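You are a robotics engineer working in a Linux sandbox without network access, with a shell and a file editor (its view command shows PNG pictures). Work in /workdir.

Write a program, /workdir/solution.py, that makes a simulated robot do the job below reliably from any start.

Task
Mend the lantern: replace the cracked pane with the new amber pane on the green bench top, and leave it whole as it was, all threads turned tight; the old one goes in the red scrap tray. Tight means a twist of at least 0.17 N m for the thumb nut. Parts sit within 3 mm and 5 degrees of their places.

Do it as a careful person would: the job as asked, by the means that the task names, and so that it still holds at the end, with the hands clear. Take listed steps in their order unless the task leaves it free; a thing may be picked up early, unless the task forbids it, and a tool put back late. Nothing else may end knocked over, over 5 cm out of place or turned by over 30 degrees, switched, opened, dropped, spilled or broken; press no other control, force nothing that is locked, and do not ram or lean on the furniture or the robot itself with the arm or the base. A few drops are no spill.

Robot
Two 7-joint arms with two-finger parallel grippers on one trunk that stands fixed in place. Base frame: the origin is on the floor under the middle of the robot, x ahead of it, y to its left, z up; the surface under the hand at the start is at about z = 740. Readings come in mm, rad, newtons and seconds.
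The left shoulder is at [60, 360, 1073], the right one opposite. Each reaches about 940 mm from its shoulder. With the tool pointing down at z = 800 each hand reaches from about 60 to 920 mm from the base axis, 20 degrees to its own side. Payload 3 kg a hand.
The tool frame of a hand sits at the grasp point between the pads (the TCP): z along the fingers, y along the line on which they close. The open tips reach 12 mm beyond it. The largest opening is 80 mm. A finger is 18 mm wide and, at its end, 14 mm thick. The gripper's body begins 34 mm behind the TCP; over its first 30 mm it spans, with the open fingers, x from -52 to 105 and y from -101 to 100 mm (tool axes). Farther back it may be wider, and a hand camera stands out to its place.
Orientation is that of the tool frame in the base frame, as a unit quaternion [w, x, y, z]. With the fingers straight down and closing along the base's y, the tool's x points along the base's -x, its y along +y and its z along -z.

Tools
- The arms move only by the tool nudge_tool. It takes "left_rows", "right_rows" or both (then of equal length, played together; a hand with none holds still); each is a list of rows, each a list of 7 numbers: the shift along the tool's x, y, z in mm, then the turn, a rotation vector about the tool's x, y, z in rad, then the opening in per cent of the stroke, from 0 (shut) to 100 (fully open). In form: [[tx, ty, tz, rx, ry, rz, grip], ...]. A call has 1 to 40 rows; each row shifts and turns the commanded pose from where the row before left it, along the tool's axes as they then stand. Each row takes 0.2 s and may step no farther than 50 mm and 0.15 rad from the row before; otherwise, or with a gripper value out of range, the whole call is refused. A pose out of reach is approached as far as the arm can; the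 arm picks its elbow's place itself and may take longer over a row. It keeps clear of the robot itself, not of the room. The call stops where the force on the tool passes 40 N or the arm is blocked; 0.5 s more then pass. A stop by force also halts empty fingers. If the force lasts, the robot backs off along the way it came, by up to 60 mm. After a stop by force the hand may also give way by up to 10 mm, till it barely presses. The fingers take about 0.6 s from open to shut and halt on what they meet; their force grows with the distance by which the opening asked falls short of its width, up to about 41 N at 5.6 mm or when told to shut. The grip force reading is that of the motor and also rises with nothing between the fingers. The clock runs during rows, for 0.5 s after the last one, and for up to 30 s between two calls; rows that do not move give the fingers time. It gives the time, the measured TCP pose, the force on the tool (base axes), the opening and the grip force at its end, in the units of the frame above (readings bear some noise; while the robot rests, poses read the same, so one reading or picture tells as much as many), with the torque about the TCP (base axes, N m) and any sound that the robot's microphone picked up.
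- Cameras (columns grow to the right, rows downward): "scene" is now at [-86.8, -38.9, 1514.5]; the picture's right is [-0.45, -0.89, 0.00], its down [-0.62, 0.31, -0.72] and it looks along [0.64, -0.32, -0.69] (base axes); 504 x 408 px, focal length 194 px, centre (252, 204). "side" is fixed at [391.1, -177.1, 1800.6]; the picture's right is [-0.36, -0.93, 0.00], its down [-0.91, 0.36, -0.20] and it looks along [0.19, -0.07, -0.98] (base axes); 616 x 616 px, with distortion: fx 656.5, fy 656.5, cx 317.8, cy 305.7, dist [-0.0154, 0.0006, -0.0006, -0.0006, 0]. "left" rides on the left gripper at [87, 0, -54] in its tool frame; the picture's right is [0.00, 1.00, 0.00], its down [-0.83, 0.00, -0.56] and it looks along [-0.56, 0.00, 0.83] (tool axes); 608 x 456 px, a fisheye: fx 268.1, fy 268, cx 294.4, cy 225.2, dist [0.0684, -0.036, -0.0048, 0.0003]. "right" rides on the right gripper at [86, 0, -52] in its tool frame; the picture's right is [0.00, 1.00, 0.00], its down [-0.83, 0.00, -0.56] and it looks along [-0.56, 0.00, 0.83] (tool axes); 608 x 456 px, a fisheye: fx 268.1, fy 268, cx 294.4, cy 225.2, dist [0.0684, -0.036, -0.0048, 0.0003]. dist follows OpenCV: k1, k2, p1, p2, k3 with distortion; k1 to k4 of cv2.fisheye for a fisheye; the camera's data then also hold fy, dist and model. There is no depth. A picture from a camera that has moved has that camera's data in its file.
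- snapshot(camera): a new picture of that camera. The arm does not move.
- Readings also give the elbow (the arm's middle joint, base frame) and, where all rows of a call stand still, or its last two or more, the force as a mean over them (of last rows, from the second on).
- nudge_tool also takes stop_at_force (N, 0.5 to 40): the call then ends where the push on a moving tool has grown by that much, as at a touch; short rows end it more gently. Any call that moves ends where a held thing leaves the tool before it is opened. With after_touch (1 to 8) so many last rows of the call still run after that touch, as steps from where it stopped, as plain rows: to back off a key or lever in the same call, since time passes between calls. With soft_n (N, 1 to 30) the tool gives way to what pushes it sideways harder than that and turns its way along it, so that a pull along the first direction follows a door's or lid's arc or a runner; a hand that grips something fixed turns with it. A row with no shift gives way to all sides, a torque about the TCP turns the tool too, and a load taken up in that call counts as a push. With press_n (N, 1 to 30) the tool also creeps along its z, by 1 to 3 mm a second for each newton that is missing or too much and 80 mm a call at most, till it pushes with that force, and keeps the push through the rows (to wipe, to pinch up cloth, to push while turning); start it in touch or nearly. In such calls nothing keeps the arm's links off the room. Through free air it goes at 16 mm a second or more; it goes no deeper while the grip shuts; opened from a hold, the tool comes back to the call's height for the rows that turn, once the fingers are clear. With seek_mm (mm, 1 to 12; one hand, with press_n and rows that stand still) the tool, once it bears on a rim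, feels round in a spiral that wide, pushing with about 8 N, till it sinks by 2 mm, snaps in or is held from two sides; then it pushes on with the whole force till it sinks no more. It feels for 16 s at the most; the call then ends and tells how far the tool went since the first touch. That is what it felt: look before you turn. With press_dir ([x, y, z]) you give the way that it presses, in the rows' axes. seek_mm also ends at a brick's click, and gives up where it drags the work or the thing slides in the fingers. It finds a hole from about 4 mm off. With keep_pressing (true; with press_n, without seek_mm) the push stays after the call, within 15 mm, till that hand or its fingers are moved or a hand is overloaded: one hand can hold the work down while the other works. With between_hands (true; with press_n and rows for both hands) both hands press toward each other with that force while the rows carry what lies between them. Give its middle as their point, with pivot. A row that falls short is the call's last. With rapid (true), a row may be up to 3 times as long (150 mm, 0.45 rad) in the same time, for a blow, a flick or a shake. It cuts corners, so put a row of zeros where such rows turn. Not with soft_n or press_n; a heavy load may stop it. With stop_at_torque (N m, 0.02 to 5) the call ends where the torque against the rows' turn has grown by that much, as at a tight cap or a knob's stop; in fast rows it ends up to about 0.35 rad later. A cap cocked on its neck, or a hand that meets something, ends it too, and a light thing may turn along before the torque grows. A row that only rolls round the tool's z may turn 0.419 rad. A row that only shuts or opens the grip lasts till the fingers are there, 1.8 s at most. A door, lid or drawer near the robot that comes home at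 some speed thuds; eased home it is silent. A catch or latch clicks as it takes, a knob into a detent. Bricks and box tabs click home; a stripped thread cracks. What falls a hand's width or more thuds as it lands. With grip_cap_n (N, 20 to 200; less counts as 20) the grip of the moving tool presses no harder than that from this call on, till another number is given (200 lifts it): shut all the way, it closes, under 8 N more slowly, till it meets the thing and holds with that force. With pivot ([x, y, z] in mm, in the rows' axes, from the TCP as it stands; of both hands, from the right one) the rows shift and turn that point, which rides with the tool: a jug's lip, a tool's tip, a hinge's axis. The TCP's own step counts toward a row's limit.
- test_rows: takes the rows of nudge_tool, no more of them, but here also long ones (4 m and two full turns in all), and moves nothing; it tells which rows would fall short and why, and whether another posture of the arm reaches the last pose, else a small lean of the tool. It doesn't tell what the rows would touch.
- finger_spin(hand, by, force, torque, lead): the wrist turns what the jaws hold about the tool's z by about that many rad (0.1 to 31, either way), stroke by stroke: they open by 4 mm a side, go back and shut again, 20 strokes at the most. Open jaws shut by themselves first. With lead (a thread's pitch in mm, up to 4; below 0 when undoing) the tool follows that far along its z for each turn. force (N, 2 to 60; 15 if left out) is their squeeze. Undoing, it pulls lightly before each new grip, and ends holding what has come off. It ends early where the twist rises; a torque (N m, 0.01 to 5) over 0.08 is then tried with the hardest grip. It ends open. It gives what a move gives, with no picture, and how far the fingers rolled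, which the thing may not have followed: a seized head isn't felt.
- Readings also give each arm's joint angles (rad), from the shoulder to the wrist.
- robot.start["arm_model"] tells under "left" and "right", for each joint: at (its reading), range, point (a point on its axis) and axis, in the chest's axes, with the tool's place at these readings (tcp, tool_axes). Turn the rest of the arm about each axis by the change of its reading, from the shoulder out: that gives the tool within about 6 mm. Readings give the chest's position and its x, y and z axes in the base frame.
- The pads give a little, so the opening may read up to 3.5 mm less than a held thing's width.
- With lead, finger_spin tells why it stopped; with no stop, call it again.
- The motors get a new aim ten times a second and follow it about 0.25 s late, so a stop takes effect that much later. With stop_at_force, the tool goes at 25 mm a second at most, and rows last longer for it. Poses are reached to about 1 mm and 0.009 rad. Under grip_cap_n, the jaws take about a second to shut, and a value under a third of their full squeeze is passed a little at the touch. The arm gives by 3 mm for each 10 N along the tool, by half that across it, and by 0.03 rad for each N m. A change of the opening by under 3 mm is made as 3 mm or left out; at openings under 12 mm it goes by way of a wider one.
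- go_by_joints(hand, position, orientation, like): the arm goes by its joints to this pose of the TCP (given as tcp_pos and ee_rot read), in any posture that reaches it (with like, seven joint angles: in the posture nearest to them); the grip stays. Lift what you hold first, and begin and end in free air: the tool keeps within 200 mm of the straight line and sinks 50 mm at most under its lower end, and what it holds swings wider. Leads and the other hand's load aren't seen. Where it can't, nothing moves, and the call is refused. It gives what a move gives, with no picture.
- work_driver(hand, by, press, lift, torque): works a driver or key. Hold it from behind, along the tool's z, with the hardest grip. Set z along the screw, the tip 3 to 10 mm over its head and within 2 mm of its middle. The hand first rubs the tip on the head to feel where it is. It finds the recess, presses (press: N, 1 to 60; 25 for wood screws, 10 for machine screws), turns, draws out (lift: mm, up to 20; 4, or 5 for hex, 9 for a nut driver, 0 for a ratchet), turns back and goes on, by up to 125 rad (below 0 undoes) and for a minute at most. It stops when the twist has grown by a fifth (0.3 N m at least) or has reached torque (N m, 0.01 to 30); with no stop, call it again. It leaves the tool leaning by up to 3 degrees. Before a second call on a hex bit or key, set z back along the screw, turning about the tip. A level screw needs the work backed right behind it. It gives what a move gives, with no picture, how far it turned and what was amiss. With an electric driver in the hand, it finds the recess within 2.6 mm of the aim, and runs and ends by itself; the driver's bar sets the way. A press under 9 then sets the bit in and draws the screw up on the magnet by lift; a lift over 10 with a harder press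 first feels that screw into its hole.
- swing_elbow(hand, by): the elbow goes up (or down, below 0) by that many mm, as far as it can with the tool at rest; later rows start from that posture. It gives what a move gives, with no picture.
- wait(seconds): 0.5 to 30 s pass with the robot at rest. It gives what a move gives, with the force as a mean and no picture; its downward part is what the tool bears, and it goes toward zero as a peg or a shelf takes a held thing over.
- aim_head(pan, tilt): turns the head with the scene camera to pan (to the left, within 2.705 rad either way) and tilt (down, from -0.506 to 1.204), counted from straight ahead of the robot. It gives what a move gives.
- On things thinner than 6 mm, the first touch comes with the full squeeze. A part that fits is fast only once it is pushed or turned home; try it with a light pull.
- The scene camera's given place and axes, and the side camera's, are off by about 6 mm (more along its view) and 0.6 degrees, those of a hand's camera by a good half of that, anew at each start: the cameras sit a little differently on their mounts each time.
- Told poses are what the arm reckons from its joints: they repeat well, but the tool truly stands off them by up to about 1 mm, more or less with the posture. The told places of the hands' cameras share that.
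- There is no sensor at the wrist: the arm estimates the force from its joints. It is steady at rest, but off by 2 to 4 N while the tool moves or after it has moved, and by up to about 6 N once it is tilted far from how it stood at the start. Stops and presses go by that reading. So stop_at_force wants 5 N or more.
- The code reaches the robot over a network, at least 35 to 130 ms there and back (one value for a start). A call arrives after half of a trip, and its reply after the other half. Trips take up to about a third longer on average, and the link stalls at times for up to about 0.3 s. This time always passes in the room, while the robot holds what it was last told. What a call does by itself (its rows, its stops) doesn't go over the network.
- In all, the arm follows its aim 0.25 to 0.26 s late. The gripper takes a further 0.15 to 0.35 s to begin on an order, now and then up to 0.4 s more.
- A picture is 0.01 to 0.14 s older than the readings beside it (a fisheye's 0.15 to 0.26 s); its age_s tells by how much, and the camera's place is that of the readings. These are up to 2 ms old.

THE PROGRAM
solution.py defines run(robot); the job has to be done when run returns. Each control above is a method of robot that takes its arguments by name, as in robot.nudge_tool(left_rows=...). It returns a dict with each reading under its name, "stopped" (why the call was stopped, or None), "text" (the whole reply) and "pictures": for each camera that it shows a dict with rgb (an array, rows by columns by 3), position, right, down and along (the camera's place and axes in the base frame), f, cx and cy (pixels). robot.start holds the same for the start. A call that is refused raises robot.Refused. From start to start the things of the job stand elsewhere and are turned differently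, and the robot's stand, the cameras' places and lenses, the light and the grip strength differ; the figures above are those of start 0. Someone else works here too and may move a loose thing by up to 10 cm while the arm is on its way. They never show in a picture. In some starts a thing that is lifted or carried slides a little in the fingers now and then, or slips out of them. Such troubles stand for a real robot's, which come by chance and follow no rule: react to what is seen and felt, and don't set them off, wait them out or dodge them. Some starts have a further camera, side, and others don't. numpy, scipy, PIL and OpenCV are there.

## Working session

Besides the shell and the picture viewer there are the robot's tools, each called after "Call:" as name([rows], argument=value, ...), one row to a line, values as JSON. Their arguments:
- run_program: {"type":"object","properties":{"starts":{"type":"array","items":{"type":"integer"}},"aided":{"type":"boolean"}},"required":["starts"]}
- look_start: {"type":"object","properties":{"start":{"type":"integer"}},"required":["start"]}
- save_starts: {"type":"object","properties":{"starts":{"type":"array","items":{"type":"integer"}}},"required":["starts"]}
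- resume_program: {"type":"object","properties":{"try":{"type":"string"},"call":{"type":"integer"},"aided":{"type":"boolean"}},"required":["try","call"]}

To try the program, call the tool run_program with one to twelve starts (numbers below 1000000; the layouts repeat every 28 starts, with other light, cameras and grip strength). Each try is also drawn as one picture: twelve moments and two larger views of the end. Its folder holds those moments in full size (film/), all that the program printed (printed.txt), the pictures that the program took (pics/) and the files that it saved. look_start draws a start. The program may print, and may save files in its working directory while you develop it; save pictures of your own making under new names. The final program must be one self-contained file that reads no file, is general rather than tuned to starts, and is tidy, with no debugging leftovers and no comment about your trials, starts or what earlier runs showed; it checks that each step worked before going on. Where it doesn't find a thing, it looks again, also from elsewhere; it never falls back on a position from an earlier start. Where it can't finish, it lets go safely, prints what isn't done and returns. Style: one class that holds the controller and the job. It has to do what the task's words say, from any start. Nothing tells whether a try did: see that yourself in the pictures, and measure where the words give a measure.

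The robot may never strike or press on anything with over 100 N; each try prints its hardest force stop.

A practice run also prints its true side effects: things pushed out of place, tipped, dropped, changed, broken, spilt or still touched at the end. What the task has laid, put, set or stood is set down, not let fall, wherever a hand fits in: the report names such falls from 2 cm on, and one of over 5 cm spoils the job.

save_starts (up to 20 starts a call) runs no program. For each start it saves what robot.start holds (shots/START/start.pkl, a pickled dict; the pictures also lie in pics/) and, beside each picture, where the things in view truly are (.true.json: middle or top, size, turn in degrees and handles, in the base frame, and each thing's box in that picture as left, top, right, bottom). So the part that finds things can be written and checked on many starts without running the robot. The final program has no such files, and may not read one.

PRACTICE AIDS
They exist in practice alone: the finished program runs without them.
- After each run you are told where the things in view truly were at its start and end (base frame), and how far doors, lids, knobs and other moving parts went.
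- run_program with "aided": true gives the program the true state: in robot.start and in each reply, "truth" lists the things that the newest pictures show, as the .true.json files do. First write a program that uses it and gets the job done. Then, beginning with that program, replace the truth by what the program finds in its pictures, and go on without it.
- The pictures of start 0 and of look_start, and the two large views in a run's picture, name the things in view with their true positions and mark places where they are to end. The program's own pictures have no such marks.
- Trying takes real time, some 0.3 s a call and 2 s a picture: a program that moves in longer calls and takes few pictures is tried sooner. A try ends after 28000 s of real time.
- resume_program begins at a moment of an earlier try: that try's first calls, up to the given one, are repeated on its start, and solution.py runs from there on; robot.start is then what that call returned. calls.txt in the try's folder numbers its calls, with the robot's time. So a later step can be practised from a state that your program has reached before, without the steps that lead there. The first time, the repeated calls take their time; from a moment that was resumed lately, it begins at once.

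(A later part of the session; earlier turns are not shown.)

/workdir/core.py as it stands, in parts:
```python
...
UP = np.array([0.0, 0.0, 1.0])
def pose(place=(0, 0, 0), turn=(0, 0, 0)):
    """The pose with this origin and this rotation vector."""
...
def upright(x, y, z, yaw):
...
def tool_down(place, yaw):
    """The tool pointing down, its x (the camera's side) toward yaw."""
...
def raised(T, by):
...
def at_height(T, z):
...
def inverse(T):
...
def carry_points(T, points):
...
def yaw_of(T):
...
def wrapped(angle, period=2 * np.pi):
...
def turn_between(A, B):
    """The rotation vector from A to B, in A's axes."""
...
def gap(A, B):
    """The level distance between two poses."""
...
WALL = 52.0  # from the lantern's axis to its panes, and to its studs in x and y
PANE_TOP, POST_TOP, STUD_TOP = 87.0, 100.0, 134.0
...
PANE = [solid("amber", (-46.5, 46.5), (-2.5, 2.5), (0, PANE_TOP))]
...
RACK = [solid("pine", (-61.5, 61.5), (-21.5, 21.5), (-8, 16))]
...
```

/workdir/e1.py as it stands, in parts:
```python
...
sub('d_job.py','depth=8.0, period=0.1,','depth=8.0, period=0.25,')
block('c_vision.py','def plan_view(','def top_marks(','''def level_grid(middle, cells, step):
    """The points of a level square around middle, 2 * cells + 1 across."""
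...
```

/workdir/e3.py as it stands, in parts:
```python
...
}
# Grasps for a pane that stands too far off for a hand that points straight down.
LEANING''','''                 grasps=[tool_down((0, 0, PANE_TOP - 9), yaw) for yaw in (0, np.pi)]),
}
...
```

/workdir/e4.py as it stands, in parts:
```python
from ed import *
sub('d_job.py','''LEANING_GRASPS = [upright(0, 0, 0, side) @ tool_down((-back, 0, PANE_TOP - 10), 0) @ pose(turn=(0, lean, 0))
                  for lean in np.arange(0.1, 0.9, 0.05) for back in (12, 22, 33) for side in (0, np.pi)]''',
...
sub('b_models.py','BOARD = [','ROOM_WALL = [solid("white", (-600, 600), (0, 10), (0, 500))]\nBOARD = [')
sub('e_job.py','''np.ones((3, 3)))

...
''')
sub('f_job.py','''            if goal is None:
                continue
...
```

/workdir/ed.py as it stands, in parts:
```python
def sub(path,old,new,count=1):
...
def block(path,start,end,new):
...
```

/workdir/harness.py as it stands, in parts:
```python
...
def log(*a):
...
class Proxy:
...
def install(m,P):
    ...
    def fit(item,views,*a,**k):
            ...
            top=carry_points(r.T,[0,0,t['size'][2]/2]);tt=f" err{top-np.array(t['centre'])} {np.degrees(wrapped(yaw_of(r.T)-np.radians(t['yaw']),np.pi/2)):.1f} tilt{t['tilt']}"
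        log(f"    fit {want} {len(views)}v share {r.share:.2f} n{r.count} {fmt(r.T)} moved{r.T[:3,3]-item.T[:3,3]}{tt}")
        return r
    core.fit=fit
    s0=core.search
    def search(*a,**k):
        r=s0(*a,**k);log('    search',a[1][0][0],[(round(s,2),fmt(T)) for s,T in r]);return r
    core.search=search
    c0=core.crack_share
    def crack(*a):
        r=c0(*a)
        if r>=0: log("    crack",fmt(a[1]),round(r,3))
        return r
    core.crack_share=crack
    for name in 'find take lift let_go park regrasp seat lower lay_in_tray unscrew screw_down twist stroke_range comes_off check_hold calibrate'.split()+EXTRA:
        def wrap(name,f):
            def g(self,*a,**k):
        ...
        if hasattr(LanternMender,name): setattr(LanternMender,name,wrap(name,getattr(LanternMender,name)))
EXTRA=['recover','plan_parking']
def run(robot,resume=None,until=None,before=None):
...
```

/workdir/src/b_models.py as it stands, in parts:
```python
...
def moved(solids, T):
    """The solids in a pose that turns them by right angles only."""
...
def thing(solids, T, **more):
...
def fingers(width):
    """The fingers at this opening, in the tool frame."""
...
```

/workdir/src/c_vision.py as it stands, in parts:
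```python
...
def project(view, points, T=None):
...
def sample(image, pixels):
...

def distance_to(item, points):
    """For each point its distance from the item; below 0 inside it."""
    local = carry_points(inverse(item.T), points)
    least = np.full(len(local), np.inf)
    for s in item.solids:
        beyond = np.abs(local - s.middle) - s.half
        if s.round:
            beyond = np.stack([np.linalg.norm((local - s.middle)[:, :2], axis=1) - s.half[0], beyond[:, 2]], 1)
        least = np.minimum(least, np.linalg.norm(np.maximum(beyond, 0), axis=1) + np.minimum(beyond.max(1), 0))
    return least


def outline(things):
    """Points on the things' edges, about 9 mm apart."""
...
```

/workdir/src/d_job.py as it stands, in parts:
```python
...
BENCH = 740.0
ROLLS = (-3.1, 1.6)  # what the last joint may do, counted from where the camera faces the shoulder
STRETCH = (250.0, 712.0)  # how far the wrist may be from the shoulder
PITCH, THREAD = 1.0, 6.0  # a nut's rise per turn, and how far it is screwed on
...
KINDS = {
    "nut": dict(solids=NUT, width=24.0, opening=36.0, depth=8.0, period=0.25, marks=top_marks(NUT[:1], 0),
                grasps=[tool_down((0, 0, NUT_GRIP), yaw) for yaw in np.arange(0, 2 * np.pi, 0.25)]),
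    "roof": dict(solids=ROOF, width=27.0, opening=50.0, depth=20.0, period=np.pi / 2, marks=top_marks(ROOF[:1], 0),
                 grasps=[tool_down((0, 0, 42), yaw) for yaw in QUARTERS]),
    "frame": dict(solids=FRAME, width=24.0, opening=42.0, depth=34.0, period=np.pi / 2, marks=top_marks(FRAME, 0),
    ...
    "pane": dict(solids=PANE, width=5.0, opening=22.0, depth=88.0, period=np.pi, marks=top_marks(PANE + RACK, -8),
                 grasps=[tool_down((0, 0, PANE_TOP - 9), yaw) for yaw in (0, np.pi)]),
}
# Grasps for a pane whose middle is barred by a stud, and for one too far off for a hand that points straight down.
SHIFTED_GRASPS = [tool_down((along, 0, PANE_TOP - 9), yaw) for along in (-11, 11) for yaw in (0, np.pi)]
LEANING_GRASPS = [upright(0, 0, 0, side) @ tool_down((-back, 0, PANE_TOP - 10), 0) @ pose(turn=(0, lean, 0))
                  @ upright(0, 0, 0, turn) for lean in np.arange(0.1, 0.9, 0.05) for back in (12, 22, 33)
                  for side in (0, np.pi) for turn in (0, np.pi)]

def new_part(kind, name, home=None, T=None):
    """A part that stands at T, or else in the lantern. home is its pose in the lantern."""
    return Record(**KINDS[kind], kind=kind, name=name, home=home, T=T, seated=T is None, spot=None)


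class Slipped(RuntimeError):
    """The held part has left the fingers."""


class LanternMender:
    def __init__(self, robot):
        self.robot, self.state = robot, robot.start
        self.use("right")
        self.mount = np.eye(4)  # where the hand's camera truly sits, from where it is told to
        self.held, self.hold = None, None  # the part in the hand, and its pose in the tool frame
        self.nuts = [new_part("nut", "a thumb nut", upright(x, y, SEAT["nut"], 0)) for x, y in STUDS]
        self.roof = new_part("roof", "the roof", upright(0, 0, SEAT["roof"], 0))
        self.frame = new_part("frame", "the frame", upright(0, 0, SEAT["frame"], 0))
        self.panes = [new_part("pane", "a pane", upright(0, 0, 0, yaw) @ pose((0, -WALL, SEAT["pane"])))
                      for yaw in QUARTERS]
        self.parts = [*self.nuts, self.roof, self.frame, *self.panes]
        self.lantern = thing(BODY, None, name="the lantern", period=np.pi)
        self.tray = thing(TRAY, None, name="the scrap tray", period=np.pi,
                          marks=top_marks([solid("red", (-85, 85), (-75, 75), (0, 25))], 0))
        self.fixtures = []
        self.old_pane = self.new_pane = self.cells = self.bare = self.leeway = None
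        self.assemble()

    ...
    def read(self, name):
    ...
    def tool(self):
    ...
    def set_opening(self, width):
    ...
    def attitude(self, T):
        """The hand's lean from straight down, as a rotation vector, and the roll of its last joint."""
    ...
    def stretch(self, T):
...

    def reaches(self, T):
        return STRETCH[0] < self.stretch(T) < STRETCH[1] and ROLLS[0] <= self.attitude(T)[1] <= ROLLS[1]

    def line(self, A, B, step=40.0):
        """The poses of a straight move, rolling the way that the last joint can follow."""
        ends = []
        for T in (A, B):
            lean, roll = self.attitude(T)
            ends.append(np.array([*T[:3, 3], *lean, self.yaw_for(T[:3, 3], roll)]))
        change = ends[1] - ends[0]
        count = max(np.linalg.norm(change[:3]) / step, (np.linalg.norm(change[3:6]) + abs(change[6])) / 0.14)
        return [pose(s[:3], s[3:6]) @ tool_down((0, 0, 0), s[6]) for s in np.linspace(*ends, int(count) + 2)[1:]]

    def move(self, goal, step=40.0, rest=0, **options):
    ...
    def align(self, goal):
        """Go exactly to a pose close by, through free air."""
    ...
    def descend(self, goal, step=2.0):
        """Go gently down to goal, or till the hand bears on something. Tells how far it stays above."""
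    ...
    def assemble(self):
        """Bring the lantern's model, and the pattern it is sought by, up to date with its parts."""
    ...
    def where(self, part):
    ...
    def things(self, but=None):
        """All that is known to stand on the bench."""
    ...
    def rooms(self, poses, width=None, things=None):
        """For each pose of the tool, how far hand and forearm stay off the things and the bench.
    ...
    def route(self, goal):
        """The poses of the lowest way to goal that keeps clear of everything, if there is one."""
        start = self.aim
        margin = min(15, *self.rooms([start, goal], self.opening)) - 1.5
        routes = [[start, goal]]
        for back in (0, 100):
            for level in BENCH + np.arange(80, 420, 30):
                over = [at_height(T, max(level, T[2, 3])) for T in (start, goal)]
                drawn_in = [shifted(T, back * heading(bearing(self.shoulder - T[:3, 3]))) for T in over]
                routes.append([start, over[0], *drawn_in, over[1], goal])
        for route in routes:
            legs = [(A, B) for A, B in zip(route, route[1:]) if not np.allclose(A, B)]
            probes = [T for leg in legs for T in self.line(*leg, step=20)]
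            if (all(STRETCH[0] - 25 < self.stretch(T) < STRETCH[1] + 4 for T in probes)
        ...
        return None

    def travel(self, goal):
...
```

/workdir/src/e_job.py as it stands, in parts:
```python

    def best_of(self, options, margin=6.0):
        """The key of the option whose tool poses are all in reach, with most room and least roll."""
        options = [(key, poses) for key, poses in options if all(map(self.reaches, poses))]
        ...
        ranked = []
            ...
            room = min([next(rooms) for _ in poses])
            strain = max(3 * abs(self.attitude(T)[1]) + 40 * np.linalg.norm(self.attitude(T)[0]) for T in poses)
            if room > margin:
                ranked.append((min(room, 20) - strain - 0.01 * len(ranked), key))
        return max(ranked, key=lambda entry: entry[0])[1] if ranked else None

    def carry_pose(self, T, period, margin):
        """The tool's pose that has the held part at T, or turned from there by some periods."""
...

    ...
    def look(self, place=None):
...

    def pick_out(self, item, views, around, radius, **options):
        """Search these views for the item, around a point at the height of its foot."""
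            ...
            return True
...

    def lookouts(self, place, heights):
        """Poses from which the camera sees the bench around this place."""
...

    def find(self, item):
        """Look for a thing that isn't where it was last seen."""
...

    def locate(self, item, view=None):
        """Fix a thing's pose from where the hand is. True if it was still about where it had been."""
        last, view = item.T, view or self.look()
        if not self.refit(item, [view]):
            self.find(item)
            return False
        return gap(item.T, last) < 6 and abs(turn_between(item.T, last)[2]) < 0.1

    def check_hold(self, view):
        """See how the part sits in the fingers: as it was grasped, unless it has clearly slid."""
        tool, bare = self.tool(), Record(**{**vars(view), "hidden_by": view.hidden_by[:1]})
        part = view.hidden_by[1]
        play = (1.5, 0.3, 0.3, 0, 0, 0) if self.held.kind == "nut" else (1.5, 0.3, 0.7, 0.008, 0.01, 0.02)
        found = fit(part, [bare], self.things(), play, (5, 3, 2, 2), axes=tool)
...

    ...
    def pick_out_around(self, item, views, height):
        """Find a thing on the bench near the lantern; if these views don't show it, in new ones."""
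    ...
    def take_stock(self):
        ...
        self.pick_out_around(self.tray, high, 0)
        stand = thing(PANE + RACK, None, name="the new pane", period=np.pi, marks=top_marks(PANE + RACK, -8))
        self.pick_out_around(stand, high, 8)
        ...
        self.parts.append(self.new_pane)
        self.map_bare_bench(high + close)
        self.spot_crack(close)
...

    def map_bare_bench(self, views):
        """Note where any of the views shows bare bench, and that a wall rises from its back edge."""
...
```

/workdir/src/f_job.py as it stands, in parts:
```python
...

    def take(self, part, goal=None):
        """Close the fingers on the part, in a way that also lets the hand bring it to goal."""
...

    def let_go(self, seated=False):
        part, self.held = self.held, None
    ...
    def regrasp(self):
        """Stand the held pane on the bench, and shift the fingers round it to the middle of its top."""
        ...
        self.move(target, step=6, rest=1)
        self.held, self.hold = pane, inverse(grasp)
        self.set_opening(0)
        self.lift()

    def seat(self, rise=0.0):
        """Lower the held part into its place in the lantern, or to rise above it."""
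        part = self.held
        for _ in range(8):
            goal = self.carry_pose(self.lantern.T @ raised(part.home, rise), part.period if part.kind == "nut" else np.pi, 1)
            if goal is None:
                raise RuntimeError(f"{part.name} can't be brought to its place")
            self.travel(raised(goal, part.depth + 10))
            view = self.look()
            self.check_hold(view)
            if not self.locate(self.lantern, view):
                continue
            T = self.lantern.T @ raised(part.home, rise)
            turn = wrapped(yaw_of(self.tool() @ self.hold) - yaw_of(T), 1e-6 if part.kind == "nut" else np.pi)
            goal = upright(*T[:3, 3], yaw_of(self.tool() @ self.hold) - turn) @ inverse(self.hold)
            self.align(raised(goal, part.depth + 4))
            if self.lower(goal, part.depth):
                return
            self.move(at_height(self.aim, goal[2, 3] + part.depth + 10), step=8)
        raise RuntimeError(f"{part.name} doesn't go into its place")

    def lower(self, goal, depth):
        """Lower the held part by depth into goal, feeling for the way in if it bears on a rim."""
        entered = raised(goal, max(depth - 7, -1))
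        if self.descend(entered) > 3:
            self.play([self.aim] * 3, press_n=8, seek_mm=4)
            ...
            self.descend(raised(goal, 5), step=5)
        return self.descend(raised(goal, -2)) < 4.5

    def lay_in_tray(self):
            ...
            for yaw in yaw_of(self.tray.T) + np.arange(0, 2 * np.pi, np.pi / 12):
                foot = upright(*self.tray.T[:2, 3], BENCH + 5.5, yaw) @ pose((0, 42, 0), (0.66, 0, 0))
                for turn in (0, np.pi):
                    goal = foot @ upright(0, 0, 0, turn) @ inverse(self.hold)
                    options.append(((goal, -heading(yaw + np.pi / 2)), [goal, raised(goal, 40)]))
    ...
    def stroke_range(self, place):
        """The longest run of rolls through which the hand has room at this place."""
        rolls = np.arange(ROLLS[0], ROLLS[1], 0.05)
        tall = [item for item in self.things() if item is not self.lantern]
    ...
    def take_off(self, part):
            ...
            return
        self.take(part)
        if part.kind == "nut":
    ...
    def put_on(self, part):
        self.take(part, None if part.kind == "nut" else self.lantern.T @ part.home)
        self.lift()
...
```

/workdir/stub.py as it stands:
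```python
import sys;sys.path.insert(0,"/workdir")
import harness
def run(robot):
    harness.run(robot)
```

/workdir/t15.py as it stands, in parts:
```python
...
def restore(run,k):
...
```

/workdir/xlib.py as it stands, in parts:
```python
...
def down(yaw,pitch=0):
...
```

Call:
run_program(starts=[9], aided=true)

```text
start 9: the program ran to its end; ended at 8 s after 16 calls; force stops 0; side effects: none; picture: runs/031_start9/film.png
truly, at the start (base frame, mm): white lantern middle [669.0, 48.0, 807.0], turned -33.0 degrees; amber pane middle [626.0, 76.0, 795.0], turned 57.0 degrees; amber pane middle [866.0, -60.0, 791.0], turned -45.0 degrees; lantern frame middle [669.0, 48.0, 847.0], turned -33.0 degrees; lantern roof middle [669.0, 48.0, 878.0], turned -33.0 degrees; thumb nut middle [597.0, 33.0, 871.0], turned -33.0 degrees; thumb nut middle [741.0, 63.0, 871.0], turned -33.0 degrees; cracked pane middle [641.0, 4.0, 795.0], turned -33.0 degrees; red scrap tray top [778.0, -170.0, 744.0], turned -45.0 degrees; leaflet middle [670.0, 388.0, 885.0], turned -48.0 degrees; light switch rocker middle [520.0, 662.0, 1193.0], turned to 7.0 degrees (shut -7.0, open 7.0); red scrap tray middle [778.0, -170.0, 752.0], turned -45.0 degrees
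truly, at the end (base frame, mm): white lantern middle [669.0, 48.0, 807.0], turned -33.0 degrees; amber pane middle [626.0, 76.0, 795.0], turned 57.0 degrees; amber pane middle [866.0, -60.0, 791.0], turned -45.0 degrees; lantern frame middle [669.0, 48.0, 847.0], turned -33.0 degrees; lantern roof middle [669.0, 48.0, 878.0], turned -33.0 degrees; thumb nut middle [597.0, 33.0, 871.0], turned -33.0 degrees; thumb nut middle [741.0, 63.0, 871.0], turned -33.0 degrees; cracked pane middle [641.0, 4.0, 795.0], turned -33.0 degrees; red scrap tray top [778.0, -170.0, 744.0], turned -45.0 degrees; leaflet middle [670.0, 388.0, 885.0], turned -48.0 degrees; red scrap tray middle [778.0, -170.0, 752.0], turned -45.0 degrees
truly, parts that move: light switch rocker turns from -7 (shut) to 7 (open) degrees: 7 at the start, 7 to 7 on the way, 7 at the end
```

```bash
cd /workdir && cat runs/031_start9/log.txt | cut -c1-330
```

```text
[[-2.86234, 2.86234], [-1.72788, 1.72788], [-2.86234, 2.86234], [0.10472, 3.03687], [-2.86234, 2.86234], [-0.57596, 3.12414], [-3.64774, 2.07694]] [[-2.86234, 2.86234], [-1.72788, 1.72788], [-2.86234, 2.86234], [0.10472, 3.03687], [-2.86234, 2.86234], [-0.57596, 3.12414], [-3.64774, 2.07694]]
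  #1 [6] 26  p[600.3, 149.8, 1100.3] F[0.1, -2.0, 0.2] Mz-0.03 w80.2 q7 -2.892
(866, 81) 0.3 688 -3.61 10 ['every row is in reach']
(866, 81) 0.5 664 -3.61 10 ['every row is in reach']
(866, 81) 0.6 655 -3.61 10 ['every row is in reach']
(866, 81) 0.7 647 -3.61 11 ['every row is in reach']
(866, 81) 0.8 642 -3.61 12 ['every row is in reach']
(866, -60) 0.3 739 -3.46 11 ['left hand would fall short: row 10, 11 (row 10: the arm is stretched; short by 23.0 mm and 0.035 rad; no clear posture reaches the last pose from here)']
(866, -60) 0.5 713 -3.46 11 ['every row is in reach']
(866, -60) 0.6 703 -3.46 11 ['every row is in reach']
(866, -60) 0.7 696 -3.46 11 ['every row is in reach']
(866, -60) 0.8 691 -3.46 12 ['every row is in reach']
(902, -25) 0.3 757 -3.51 11 ['left hand would fall short: row 9, 10, 11 (row 9: the arm is stretched; short by 11.0 mm and 0.017 rad; no clear posture reaches the last pose from here)']
(902, -25) 0.5 732 -3.51 11 ['left hand would fall short: row 10, 11 (row 10: the arm is stretched; short by 9.0 mm and 0.017 rad; no clear posture reaches the last pose from here)']
(902, -25) 0.6 722 -3.51 11 ['every row is in reach']
(902, -25) 0.7 714 -3.51 11 ['every row is in reach']
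(902, -25) 0.8 709 -3.51 12 ['every row is in reach']
```

```bash
cd /workdir && cp stub.py solution.py && cat > e5.py <<'E'
from ed import *
sub('d_job.py','ROLLS = (-3.1, 1.6)  # what the last joint may do, counted from where the camera faces the shoulder','ROLLS = (-3.63, 2.05)  # what the last joint can do, counted from where the camera faces the shoulder\nEASY_ROLLS = (-3.1, 1.6)  # what it can do wherever the elbow is')
sub('d_job.py','STRETCH = (250.0, 712.0)','STRETCH = (250.0, 716.0)')
sub('d_job.py','tool_down((0, 0, PANE_TOP - 9), yaw) for yaw in (0, np.pi)]),','tool_down((0, 0, PANE_TOP - 8), yaw) for yaw in (0, np.pi)]),')
block('d_job.py','# Grasps for a pane whose','LEANING','# Grasps for a pane that stands too far off for a hand that points straight down.\n')
block('d_job.py','    def reaches(','    def line(','''    def reaches(self, T):
        """Whether the arm gets there. Far out, the elbow has no choice and the whole roll can be used."""
        least, most = ROLLS if self.stretch(T) > 550 else EASY_ROLLS
        return STRETCH[0] < self.stretch(T) < STRETCH[1] and least <= self.attitude(T)[1] <= most

''')
sub('f_job.py','np.arange(ROLLS[0], ROLLS[1], 0.05)','np.arange(*EASY_ROLLS, 0.05)')
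sub('d_job.py','''        routes = [[start, goal]]
''','''        routes = [[start, goal]] if gap(start, goal) < 40 else []
''')
sub('d_job.py','over = [at_height(T, max(level, T[2, 3])) for T in (start, goal)]','over = [at_height(T, max(level, T[2, 3], goal[2, 3])) for T in (start, goal)]')
sub('e_job.py','''            strain = max(3 * abs(self.attitude(T)[1]) + 40 * np.linalg.norm(self.attitude(T)[0]) for T in poses)
''','''            strain = max(3 * abs(self.attitude(T)[1]) + 40 * np.linalg.norm(self.attitude(T)[0])
                         + 0.5 * max(0, self.stretch(T) - 690) for T in poses)
''')
sub('e_job.py','def best_of(self, options, margin=6.0):','def best_of(self, options, margin=2.5):')
sub('e_job.py','with most room and least roll','with most room and least strain')
sub('e_job.py','def carry_pose(self, T, period, margin):','def carry_pose(self, T, period, margin=2.5):')
block('e_job.py','    def locate(','    def check_hold(','''    def locate(self, item, view=None):
        """Fix a thing's pose from where the hand is. True if it was still about where it had been."""
        last, view = item.T, view or self.look()
        found = fit(item, [view], self.things(but=item))
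        if found.share < 0.62:
            found = max(found, self.best_fit(item, [view], last[:3, 3], 120), key=lambda other: other.share)
        if found.share < 0.4 or found.count < 25:
            self.find(item)
            return False
        item.T = found.T
        return gap(item.T, last) < 6 and abs(turn_between(item.T, last)[2]) < 0.1

''')
block('e_job.py','    def pick_out(','    def lookouts(','''    def best_fit(self, item, views, around, radius, **options):
        """Search these views for the item, around a point at the height of its foot."""
        first = -item.period / 2 + (0 if item.T is None else yaw_of(item.T))
        others = self.things(but=item)
        twins = [other.T for other in others if other.solids is item.solids]
        places = search(views, item.marks, around, radius, first + np.arange(0, item.period, 0.1), others)
        fits = [fit(thing(item.solids, T), views, others, **options) for score, T in places if score > 0.6 * places[0][0] > 0.12]
        return max((found for found in fits if found.count > 15 and all(gap(found.T, T) > 15 for T in twins)),
                   key=lambda found: found.share, default=Record(share=0.0, count=0))

    def pick_out(self, item, views, around, radius, **options):
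        """Give the item the pose in which these views show it. False if they don't."""
        found = self.best_fit(item, views, around, radius, **options)
        if found.share > 0.35:
            item.T = found.T
        return found.share > 0.35

''')
sub('e_job.py','''        play = (1.5, 0.3, 0.3, 0, 0, 0) if''','''        if self.held.kind == "pane":  # it is seen edge-on, which tells too little
            return
        play = (1.5, 0.3, 0.3, 0, 0, 0) if''')
block('e_job.py','        stand = thing(PANE + RACK','        self.map_bare_bench(','''        self.pick_out_around(self.new_pane, high, 8)
''')
sub('d_job.py','''        self.parts = [*self.nuts, self.roof, self.frame, *self.panes]
''','''        self.new_pane = new_part("pane", "the new pane")
        self.new_pane.solids = PANE + RACK  # till it is lifted, the two are sought as one
        self.parts = [*self.nuts, self.roof, self.frame, *self.panes, self.new_pane]
''')
sub('d_job.py','self.old_pane = self.new_pane = self.cells','self.old_pane = self.cells')
block('d_job.py','def new_part(','class Slipped','''def new_part(kind, name, home=None):
    """A part that is seated at home, its pose in the lantern, or else stands on its own at T."""
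    return Record(**KINDS[kind], kind=kind, name=name, home=home, seated=home is not None, T=None, spot=None)


''')
block('f_job.py','    def take(','    def let_go(','''    def hover(self, tool, height):
        """This pose raised by height; at the lantern till all is above its top, as it may have been moved."""
        if gap(tool, self.lantern.T) < 2 * WALL:
            moving = [thing(fingers(0), tool)] + ([thing(self.held.solids, tool @ self.hold)] if self.held else [])
            height = max(height, outline([self.lantern])[:, 2].max() + 14 - outline(moving)[:, 2].min())
        return raised(tool, height)

    def choose_grasp(self, part):
        """A pose of the tool on the part; for a loose one such that it can be brought to its place."""
        T = self.where(part)
        goals = [T] if part.seated or part.kind == "nut" else [self.lantern.T @ part.home @ pose(turn=yaw * UP) for yaw in (0, np.pi)]
        grasp = self.best_of([(G, [T @ G, goal @ G]) for G in part.grasps for goal in goals])
        if grasp is None and part.kind == "pane":
            grasp = self.best_of([(G, [T @ G, raised(T @ G, 35)]) for G in LEANING_GRASPS])
        if grasp is None:
            raise RuntimeError(f"{part.name} is out of reach")
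        return grasp

    def take(self, part):
        """Close the fingers on the part."""
        for _ in range(6):
            grasp = self.choose_grasp(part)
            self.opening = part.opening
            self.travel(self.hover(self.where(part) @ grasp, 35))
            if not self.locate(self.lantern if part.seated else part):
                continue
            target = self.where(part) @ grasp
            self.align(raised(target, 26))
            if self.descend(target, step=5) < 2.5:
                hold = inverse(self.tool()) @ self.where(part)
                self.set_opening(0)
                if abs(self.read("gripper_width") - part.width) < 3.6:
                    self.held, self.hold = part, pose((hold[0, 3], inverse(grasp)[1, 3], hold[2, 3]))
                    self.hold[:3, :3] = inverse(grasp)[:3, :3]
                    return
                self.set_opening(part.opening)
            self.move(raised(target, 35))
        raise RuntimeError(f"{part.name} can't be grasped")

    def lift(self):
        """Draw the held part straight up out of its seat."""
        part = self.held
        height = part.depth + 14 if part.seated else 32
        if part.solids != KINDS[part.kind]["solids"]:
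            part.solids = PANE
            self.fixtures.append(thing(RACK, part.T))
        part.seated = False
        self.assemble()
        if not self.move(raised(self.aim, height), step=8):
            raise RuntimeError(f"{part.name} is stuck")

''')
sub('f_job.py','part.solids != KINDS[part.kind]["solids"]','part.solids is not KINDS[part.kind]["solids"]')
sub('f_job.py','''        self.held, self.hold = pane, inverse(grasp)
        self.set_opening(0)
''','''        self.held, self.hold = pane, inverse(grasp)
        self.play([target] * 4, [0] * 4)
        standing = at_height(self.tool() @ self.hold, BENCH)
        self.hold = inverse(self.tool()) @ standing @ pose((pane_shift(self.look(), standing), 0, 0))
''')
sub('c_vision.py','def distance_to(','''def pane_shift(view, T):
    """How far a pane that is seen edge-on stands from T along its length, by where its foot ends."""
    side = np.sign(carry_points(inverse(T), view.T[:3, 3])[0])
    along = np.arange(26.5, 66.6, 0.25)
    red, green, _ = sample(view.rgb, project(view, carry_points(T, np.outer(side * along, (1, 0, 0))))[None])[0].T
    return side * (along[2 + np.argmax((red - green)[:-4] - (red - green)[4:])] - 46.5)


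def distance_to(''')
block('f_job.py','    def seat(','    def lower(','''    def seat(self, rise=0.0):
        """Lower the held part into its place in the lantern, or to rise above it."""
        part, failures = self.held, 0
        for _ in range(10):
            period = part.period if part.kind == "nut" else np.pi
            goal = self.carry_pose(self.lantern.T @ raised(part.home, rise), period)
            if goal is None:
                raise RuntimeError(f"{part.name} can't be brought to its place")
            self.travel(self.hover(goal, part.depth + 14))
            view = self.look()
            self.check_hold(view)
            if not self.locate(self.lantern, view):
                continue
            T, yaw = self.lantern.T @ raised(part.home, rise), yaw_of(self.tool() @ self.hold)
            goal = upright(*T[:3, 3], yaw - (part.kind != "nut") * wrapped(yaw - yaw_of(T), np.pi)) @ inverse(self.hold)
            self.align(raised(goal, part.depth + 9))
            if self.lower(goal, part.depth):
                return
            self.move(at_height(self.aim, goal[2, 3] + part.depth + 14), step=8)
            failures += 1
            if part.kind == "pane" and failures % 2 == 0:
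                self.regrasp()
        raise RuntimeError(f"{part.name} doesn't go into its place")

''')
sub('f_job.py','''        return self.descend(raised(goal, -2)) < 4.5''','''        return self.descend(raised(goal, -2)) < (12 if self.held.kind == "pane" else 4.5)''')
sub('f_job.py','''                foot = upright(*self.tray.T[:2, 3], BENCH + 5.5, yaw) @ pose((0, 42, 0), (0.66, 0, 0))
                for turn in (0, np.pi):
                    goal = foot''','''                for back, turn in ((42, 0), (42, np.pi), (28, 0), (28, np.pi)):
                    foot = upright(*self.tray.T[:2, 3], BENCH + 5.5, yaw) @ pose((0, back, 0), (0.66, 0, 0))
                    goal = foot''')
sub('f_job.py','self.take(part, None if part.kind == "nut" else self.lantern.T @ part.home)','self.take(part)')
E
python3 e5.py && ./build.sh && cat > t22.py <<'E'
from t20 import *
for run in ('030_start9','030_start24','029_start12'):
    m=restore(run,5);part=m.new_pane;part.grasps=KINDS['pane']['grasps']
    t=time.time();G=m.choose_grasp(part);T=part.T@G;print(run,'lean %.2f'%np.arccos(-G[2,2]),G[0,3].round(),'str %.0f'%m.stretch(T),'roll %.2f'%m.attitude(T)[1],'room %.1f'%next(m.rooms([T])),time.time()-t)
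E
python3 t22.py; sed -i "s/EXTRA=\['recover'/EXTRA=['recover'/" harness.py; python3 - <<'E'
s=open('/workdir/harness.py').read()
s=s.replace("    c0=core.crack_share","    p0=core.pane_shift\n    def ps(v,T):\n        r=p0(v,T);t=min([t for t in P.truth if t['name']=='amber pane'] or [dict(centre=[0,0,0])],key=lambda t:np.linalg.norm(np.array(t['centre'])-T[:3,3]));log('    pane_shift',r,'true',carry_points(inverse(T),t['centre']));return r\n    core.pane_shift=ps\n    c0=core.crack_share")
open('/workdir/harness.py','w').write(s)
E
```

```text
030_start9 lean 0.55 -33.0 str 706 roll -3.46 room 18.4 0.3263590335845947
030_start24 lean 0.65 -33.0 str 716 roll -3.52 room 17.9 0.12729907035827637
029_start12 lean 0.30 -33.0 str 688 roll -0.47 room 20.5 0.6519126892089844
```

Call:
run_program(starts=[0,9,24,20], aided=true)

```text
start 0: the program ran to its end; ended at 593 s after 302 calls; force stops 1, the hardest at 40 N; side effects: ln roof is still touched; picture: runs/032_start0/film.png
truly, at the start (base frame, mm): white lantern middle [621.0, -303.0, 807.0], turned -50.0 degrees; amber pane middle [588.0, -264.0, 795.0], turned 40.0 degrees; amber pane middle [620.0, -505.0, 791.0], turned -90.0 degrees; lantern frame middle [621.0, -303.0, 847.0], turned -50.0 degrees; lantern roof middle [621.0, -303.0, 878.0], turned -50.0 degrees; thumb nut middle [548.0, -297.0, 871.0], turned -50.0 degrees; thumb nut middle [695.0, -309.0, 871.0], turned -50.0 degrees; cracked pane middle [582.0, -337.0, 795.0], turned -50.0 degrees; red scrap tray top [480.0, -520.0, 744.0], turned -90.0 degrees; red scrap tray middle [480.0, -520.0, 752.0], turned -90.0 degrees
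truly, at the end (base frame, mm): white lantern middle [625.0, -303.0, 807.0], turned -47.0 degrees; amber pane middle [590.0, -265.0, 795.0], turned 43.0 degrees; amber pane middle [587.0, -338.0, 795.0], turned -47.0 degrees; lantern frame middle [625.0, -303.0, 847.0], turned 133.0 degrees; lantern roof middle [625.0, -302.0, 878.0], turned -47.0 degrees; thumb nut middle [551.0, -300.0, 871.0], turned 50.0 degrees; thumb nut middle [503.0, -375.0, 751.0], turned -130.0 degrees; cracked pane middle [481.0, -524.0, 746.0], turned -15.0 degrees; red scrap tray top [480.0, -520.0, 744.0], turned -90.0 degrees; red scrap tray middle [480.0, -520.0, 752.0], turned -90.0 degrees; leaflet middle [815.0, -152.0, 885.0], turned -93.0 degrees
Stopped: row 1 steps farther than a row can; nothing moved. Not done: screw on the first nut, screw on the second nut, draw back.

start 9: the program ran to its end; ended at 27 s after 15 calls; force stops 0; side effects: none; picture: runs/032_start9/film.png
truly, at the start (base frame, mm): white lantern middle [669.0, 48.0, 807.0], turned -33.0 degrees; amber pane middle [626.0, 76.0, 795.0], turned 57.0 degrees; amber pane middle [866.0, -60.0, 791.0], turned -45.0 degrees; lantern frame middle [669.0, 48.0, 847.0], turned -33.0 degrees; lantern roof middle [669.0, 48.0, 878.0], turned -33.0 degrees; thumb nut middle [597.0, 33.0, 871.0], turned -33.0 degrees; thumb nut middle [741.0, 63.0, 871.0], turned -33.0 degrees; cracked pane middle [641.0, 4.0, 795.0], turned -33.0 degrees; red scrap tray top [778.0, -170.0, 744.0], turned -45.0 degrees; leaflet middle [670.0, 388.0, 885.0], turned -48.0 degrees; light switch rocker middle [520.0, 662.0, 1193.0], turned to 7.0 degrees (shut -7.0, open 7.0); red scrap tray middle [778.0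, -170.0, 752.0], turned -45.0 degrees
truly, at the end (base frame, mm): white lantern middle [669.0, 48.0, 807.0], turned -33.0 degrees; amber pane middle [626.0, 76.0, 795.0], turned 57.0 degrees; amber pane middle [713.0, 19.0, 795.0], turned 57.0 degrees; amber pane middle [866.0, -60.0, 791.0], turned -45.0 degrees; lantern frame middle [669.0, 48.0, 847.0], turned -33.0 degrees; lantern roof middle [669.0, 48.0, 878.0], turned -33.0 degrees; thumb nut middle [597.0, 33.0, 871.0], turned -33.0 degrees; thumb nut middle [741.0, 63.0, 871.0], turned -33.0 degrees; cracked pane middle [641.0, 4.0, 795.0], turned -33.0 degrees; red scrap tray top [778.0, -170.0, 744.0], turned -45.0 degrees; red scrap tray middle [778.0, -170.0, 752.0], turned -45.0 degrees
truly, parts that move: light switch rocker turns from -7 (shut) to 7 (open) degrees: 7 at the start, 7 to 7 on the way, 7 at the end
Stopped: there is no clear way for the arm. Not done: find the things, take off the first nut, take off the second nut, take off the roof, take off the frame, put the cracked pane in the tray, put in the new pane, put on the frame, put on the roof, screw on the first nut, screw on the second nut, draw back.

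start 24: the program ran to its end; ended at 526 s after 256 calls; force stops 1, the hardest at 40 N; side effects: none; picture: runs/032_start24/film.png
truly, at the start (base frame, mm): white lantern middle [707.0, 69.0, 807.0], turned -74.0 degrees; amber pane middle [693.0, 119.0, 795.0], turned 16.0 degrees; amber pane middle [722.0, 19.0, 795.0], turned 16.0 degrees; amber pane middle [902.0, -25.0, 791.0], turned -45.0 degrees; lantern frame middle [707.0, 69.0, 847.0], turned -74.0 degrees; lantern roof middle [707.0, 69.0, 878.0], turned -74.0 degrees; thumb nut middle [643.0, 105.0, 871.0], turned -74.0 degrees; thumb nut middle [772.0, 34.0, 871.0], turned -74.0 degrees; cracked pane middle [657.0, 55.0, 795.0], turned -74.0 degrees; red scrap tray top [813.0, -134.0, 744.0], turned -45.0 degrees; leaflet middle [741.0, 317.0, 885.0], turned -51.0 degrees; red scrap tray middle [813.0, -134.0, 752.0], turned -45.0 degrees
truly, at the end (base frame, mm): white lantern middle [702.0, 65.0, 807.0], turned -76.0 degrees; amber pane middle [689.0, 116.0, 795.0], turned 14.0 degrees; amber pane middle [714.0, 14.0, 795.0], turned 14.0 degrees; amber pane middle [651.0, 53.0, 795.0], turned 104.0 degrees; lantern frame middle [702.0, 65.0, 847.0], turned -76.0 degrees; lantern roof middle [702.0, 66.0, 878.0], turned -76.0 degrees; thumb nut middle [638.0, 103.0, 872.0], turned 6.0 degrees; thumb nut middle [571.0, 45.0, 751.0], turned 118.0 degrees; cracked pane middle [810.0, -132.0, 746.0], turned -119.0 degrees; red scrap tray top [813.0, -134.0, 744.0], turned -45.0 degrees; leaflet middle [741.0, 317.0, 885.0], turned -51.0 degrees; red scrap tray middle [813.0, -134.0, 752.0], turned -45.0 degrees
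Stopped: row 1 steps farther than a row can; nothing moved. Not done: screw on the first nut, screw on the second nut, draw back.

start 20: the program ran to its end; ended at 520 s after 259 calls; force stops 1, the hardest at 40 N; side effects: ln roof is still touched; picture: runs/032_start20/film.png
truly, at the start (base frame, mm): white lantern middle [480.0, -256.0, 807.0], turned -119.0 degrees; amber pane middle [505.0, -211.0, 795.0], turned -29.0 degrees; amber pane middle [455.0, -302.0, 795.0], turned -29.0 degrees; amber pane middle [570.0, -605.0, 791.0], turned -90.0 degrees; lantern frame middle [480.0, -256.0, 847.0], turned -119.0 degrees; lantern roof middle [480.0, -256.0, 878.0], turned -119.0 degrees; thumb nut middle [459.0, -186.0, 871.0], turned -119.0 degrees; thumb nut middle [500.0, -327.0, 871.0], turned -119.0 degrees; cracked pane middle [434.0, -231.0, 795.0], turned -119.0 degrees; red scrap tray top [430.0, -620.0, 744.0], turned -90.0 degrees; leaflet middle [667.0, -238.0, 885.0], turned -93.0 degrees; red scrap tray middle [430.0, -620.0, 752.0], turned -90.0 degrees
truly, at the end (base frame, mm): white lantern middle [478.0, -256.0, 807.0], turned -119.0 degrees; amber pane middle [503.0, -210.0, 795.0], turned -28.0 degrees; amber pane middle [433.0, -230.0, 795.0], turned 61.0 degrees; lantern frame middle [478.0, -256.0, 847.0], turned -119.0 degrees; lantern roof middle [479.0, -256.0, 878.0], turned -119.0 degrees; thumb nut middle [457.0, -185.0, 871.0], turned 3.0 degrees; thumb nut middle [360.0, -185.0, 751.0], turned -88.0 degrees; cracked pane middle [431.0, -620.0, 746.0], turned 165.0 degrees; red scrap tray top [430.0, -620.0, 744.0], turned -90.0 degrees; leaflet middle [667.0, -238.0, 885.0], turned -93.0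 degrees
Stopped: row 1 steps farther than a row can; nothing moved. Not done: screw on the first nut, screw on the second nut, draw back.
```

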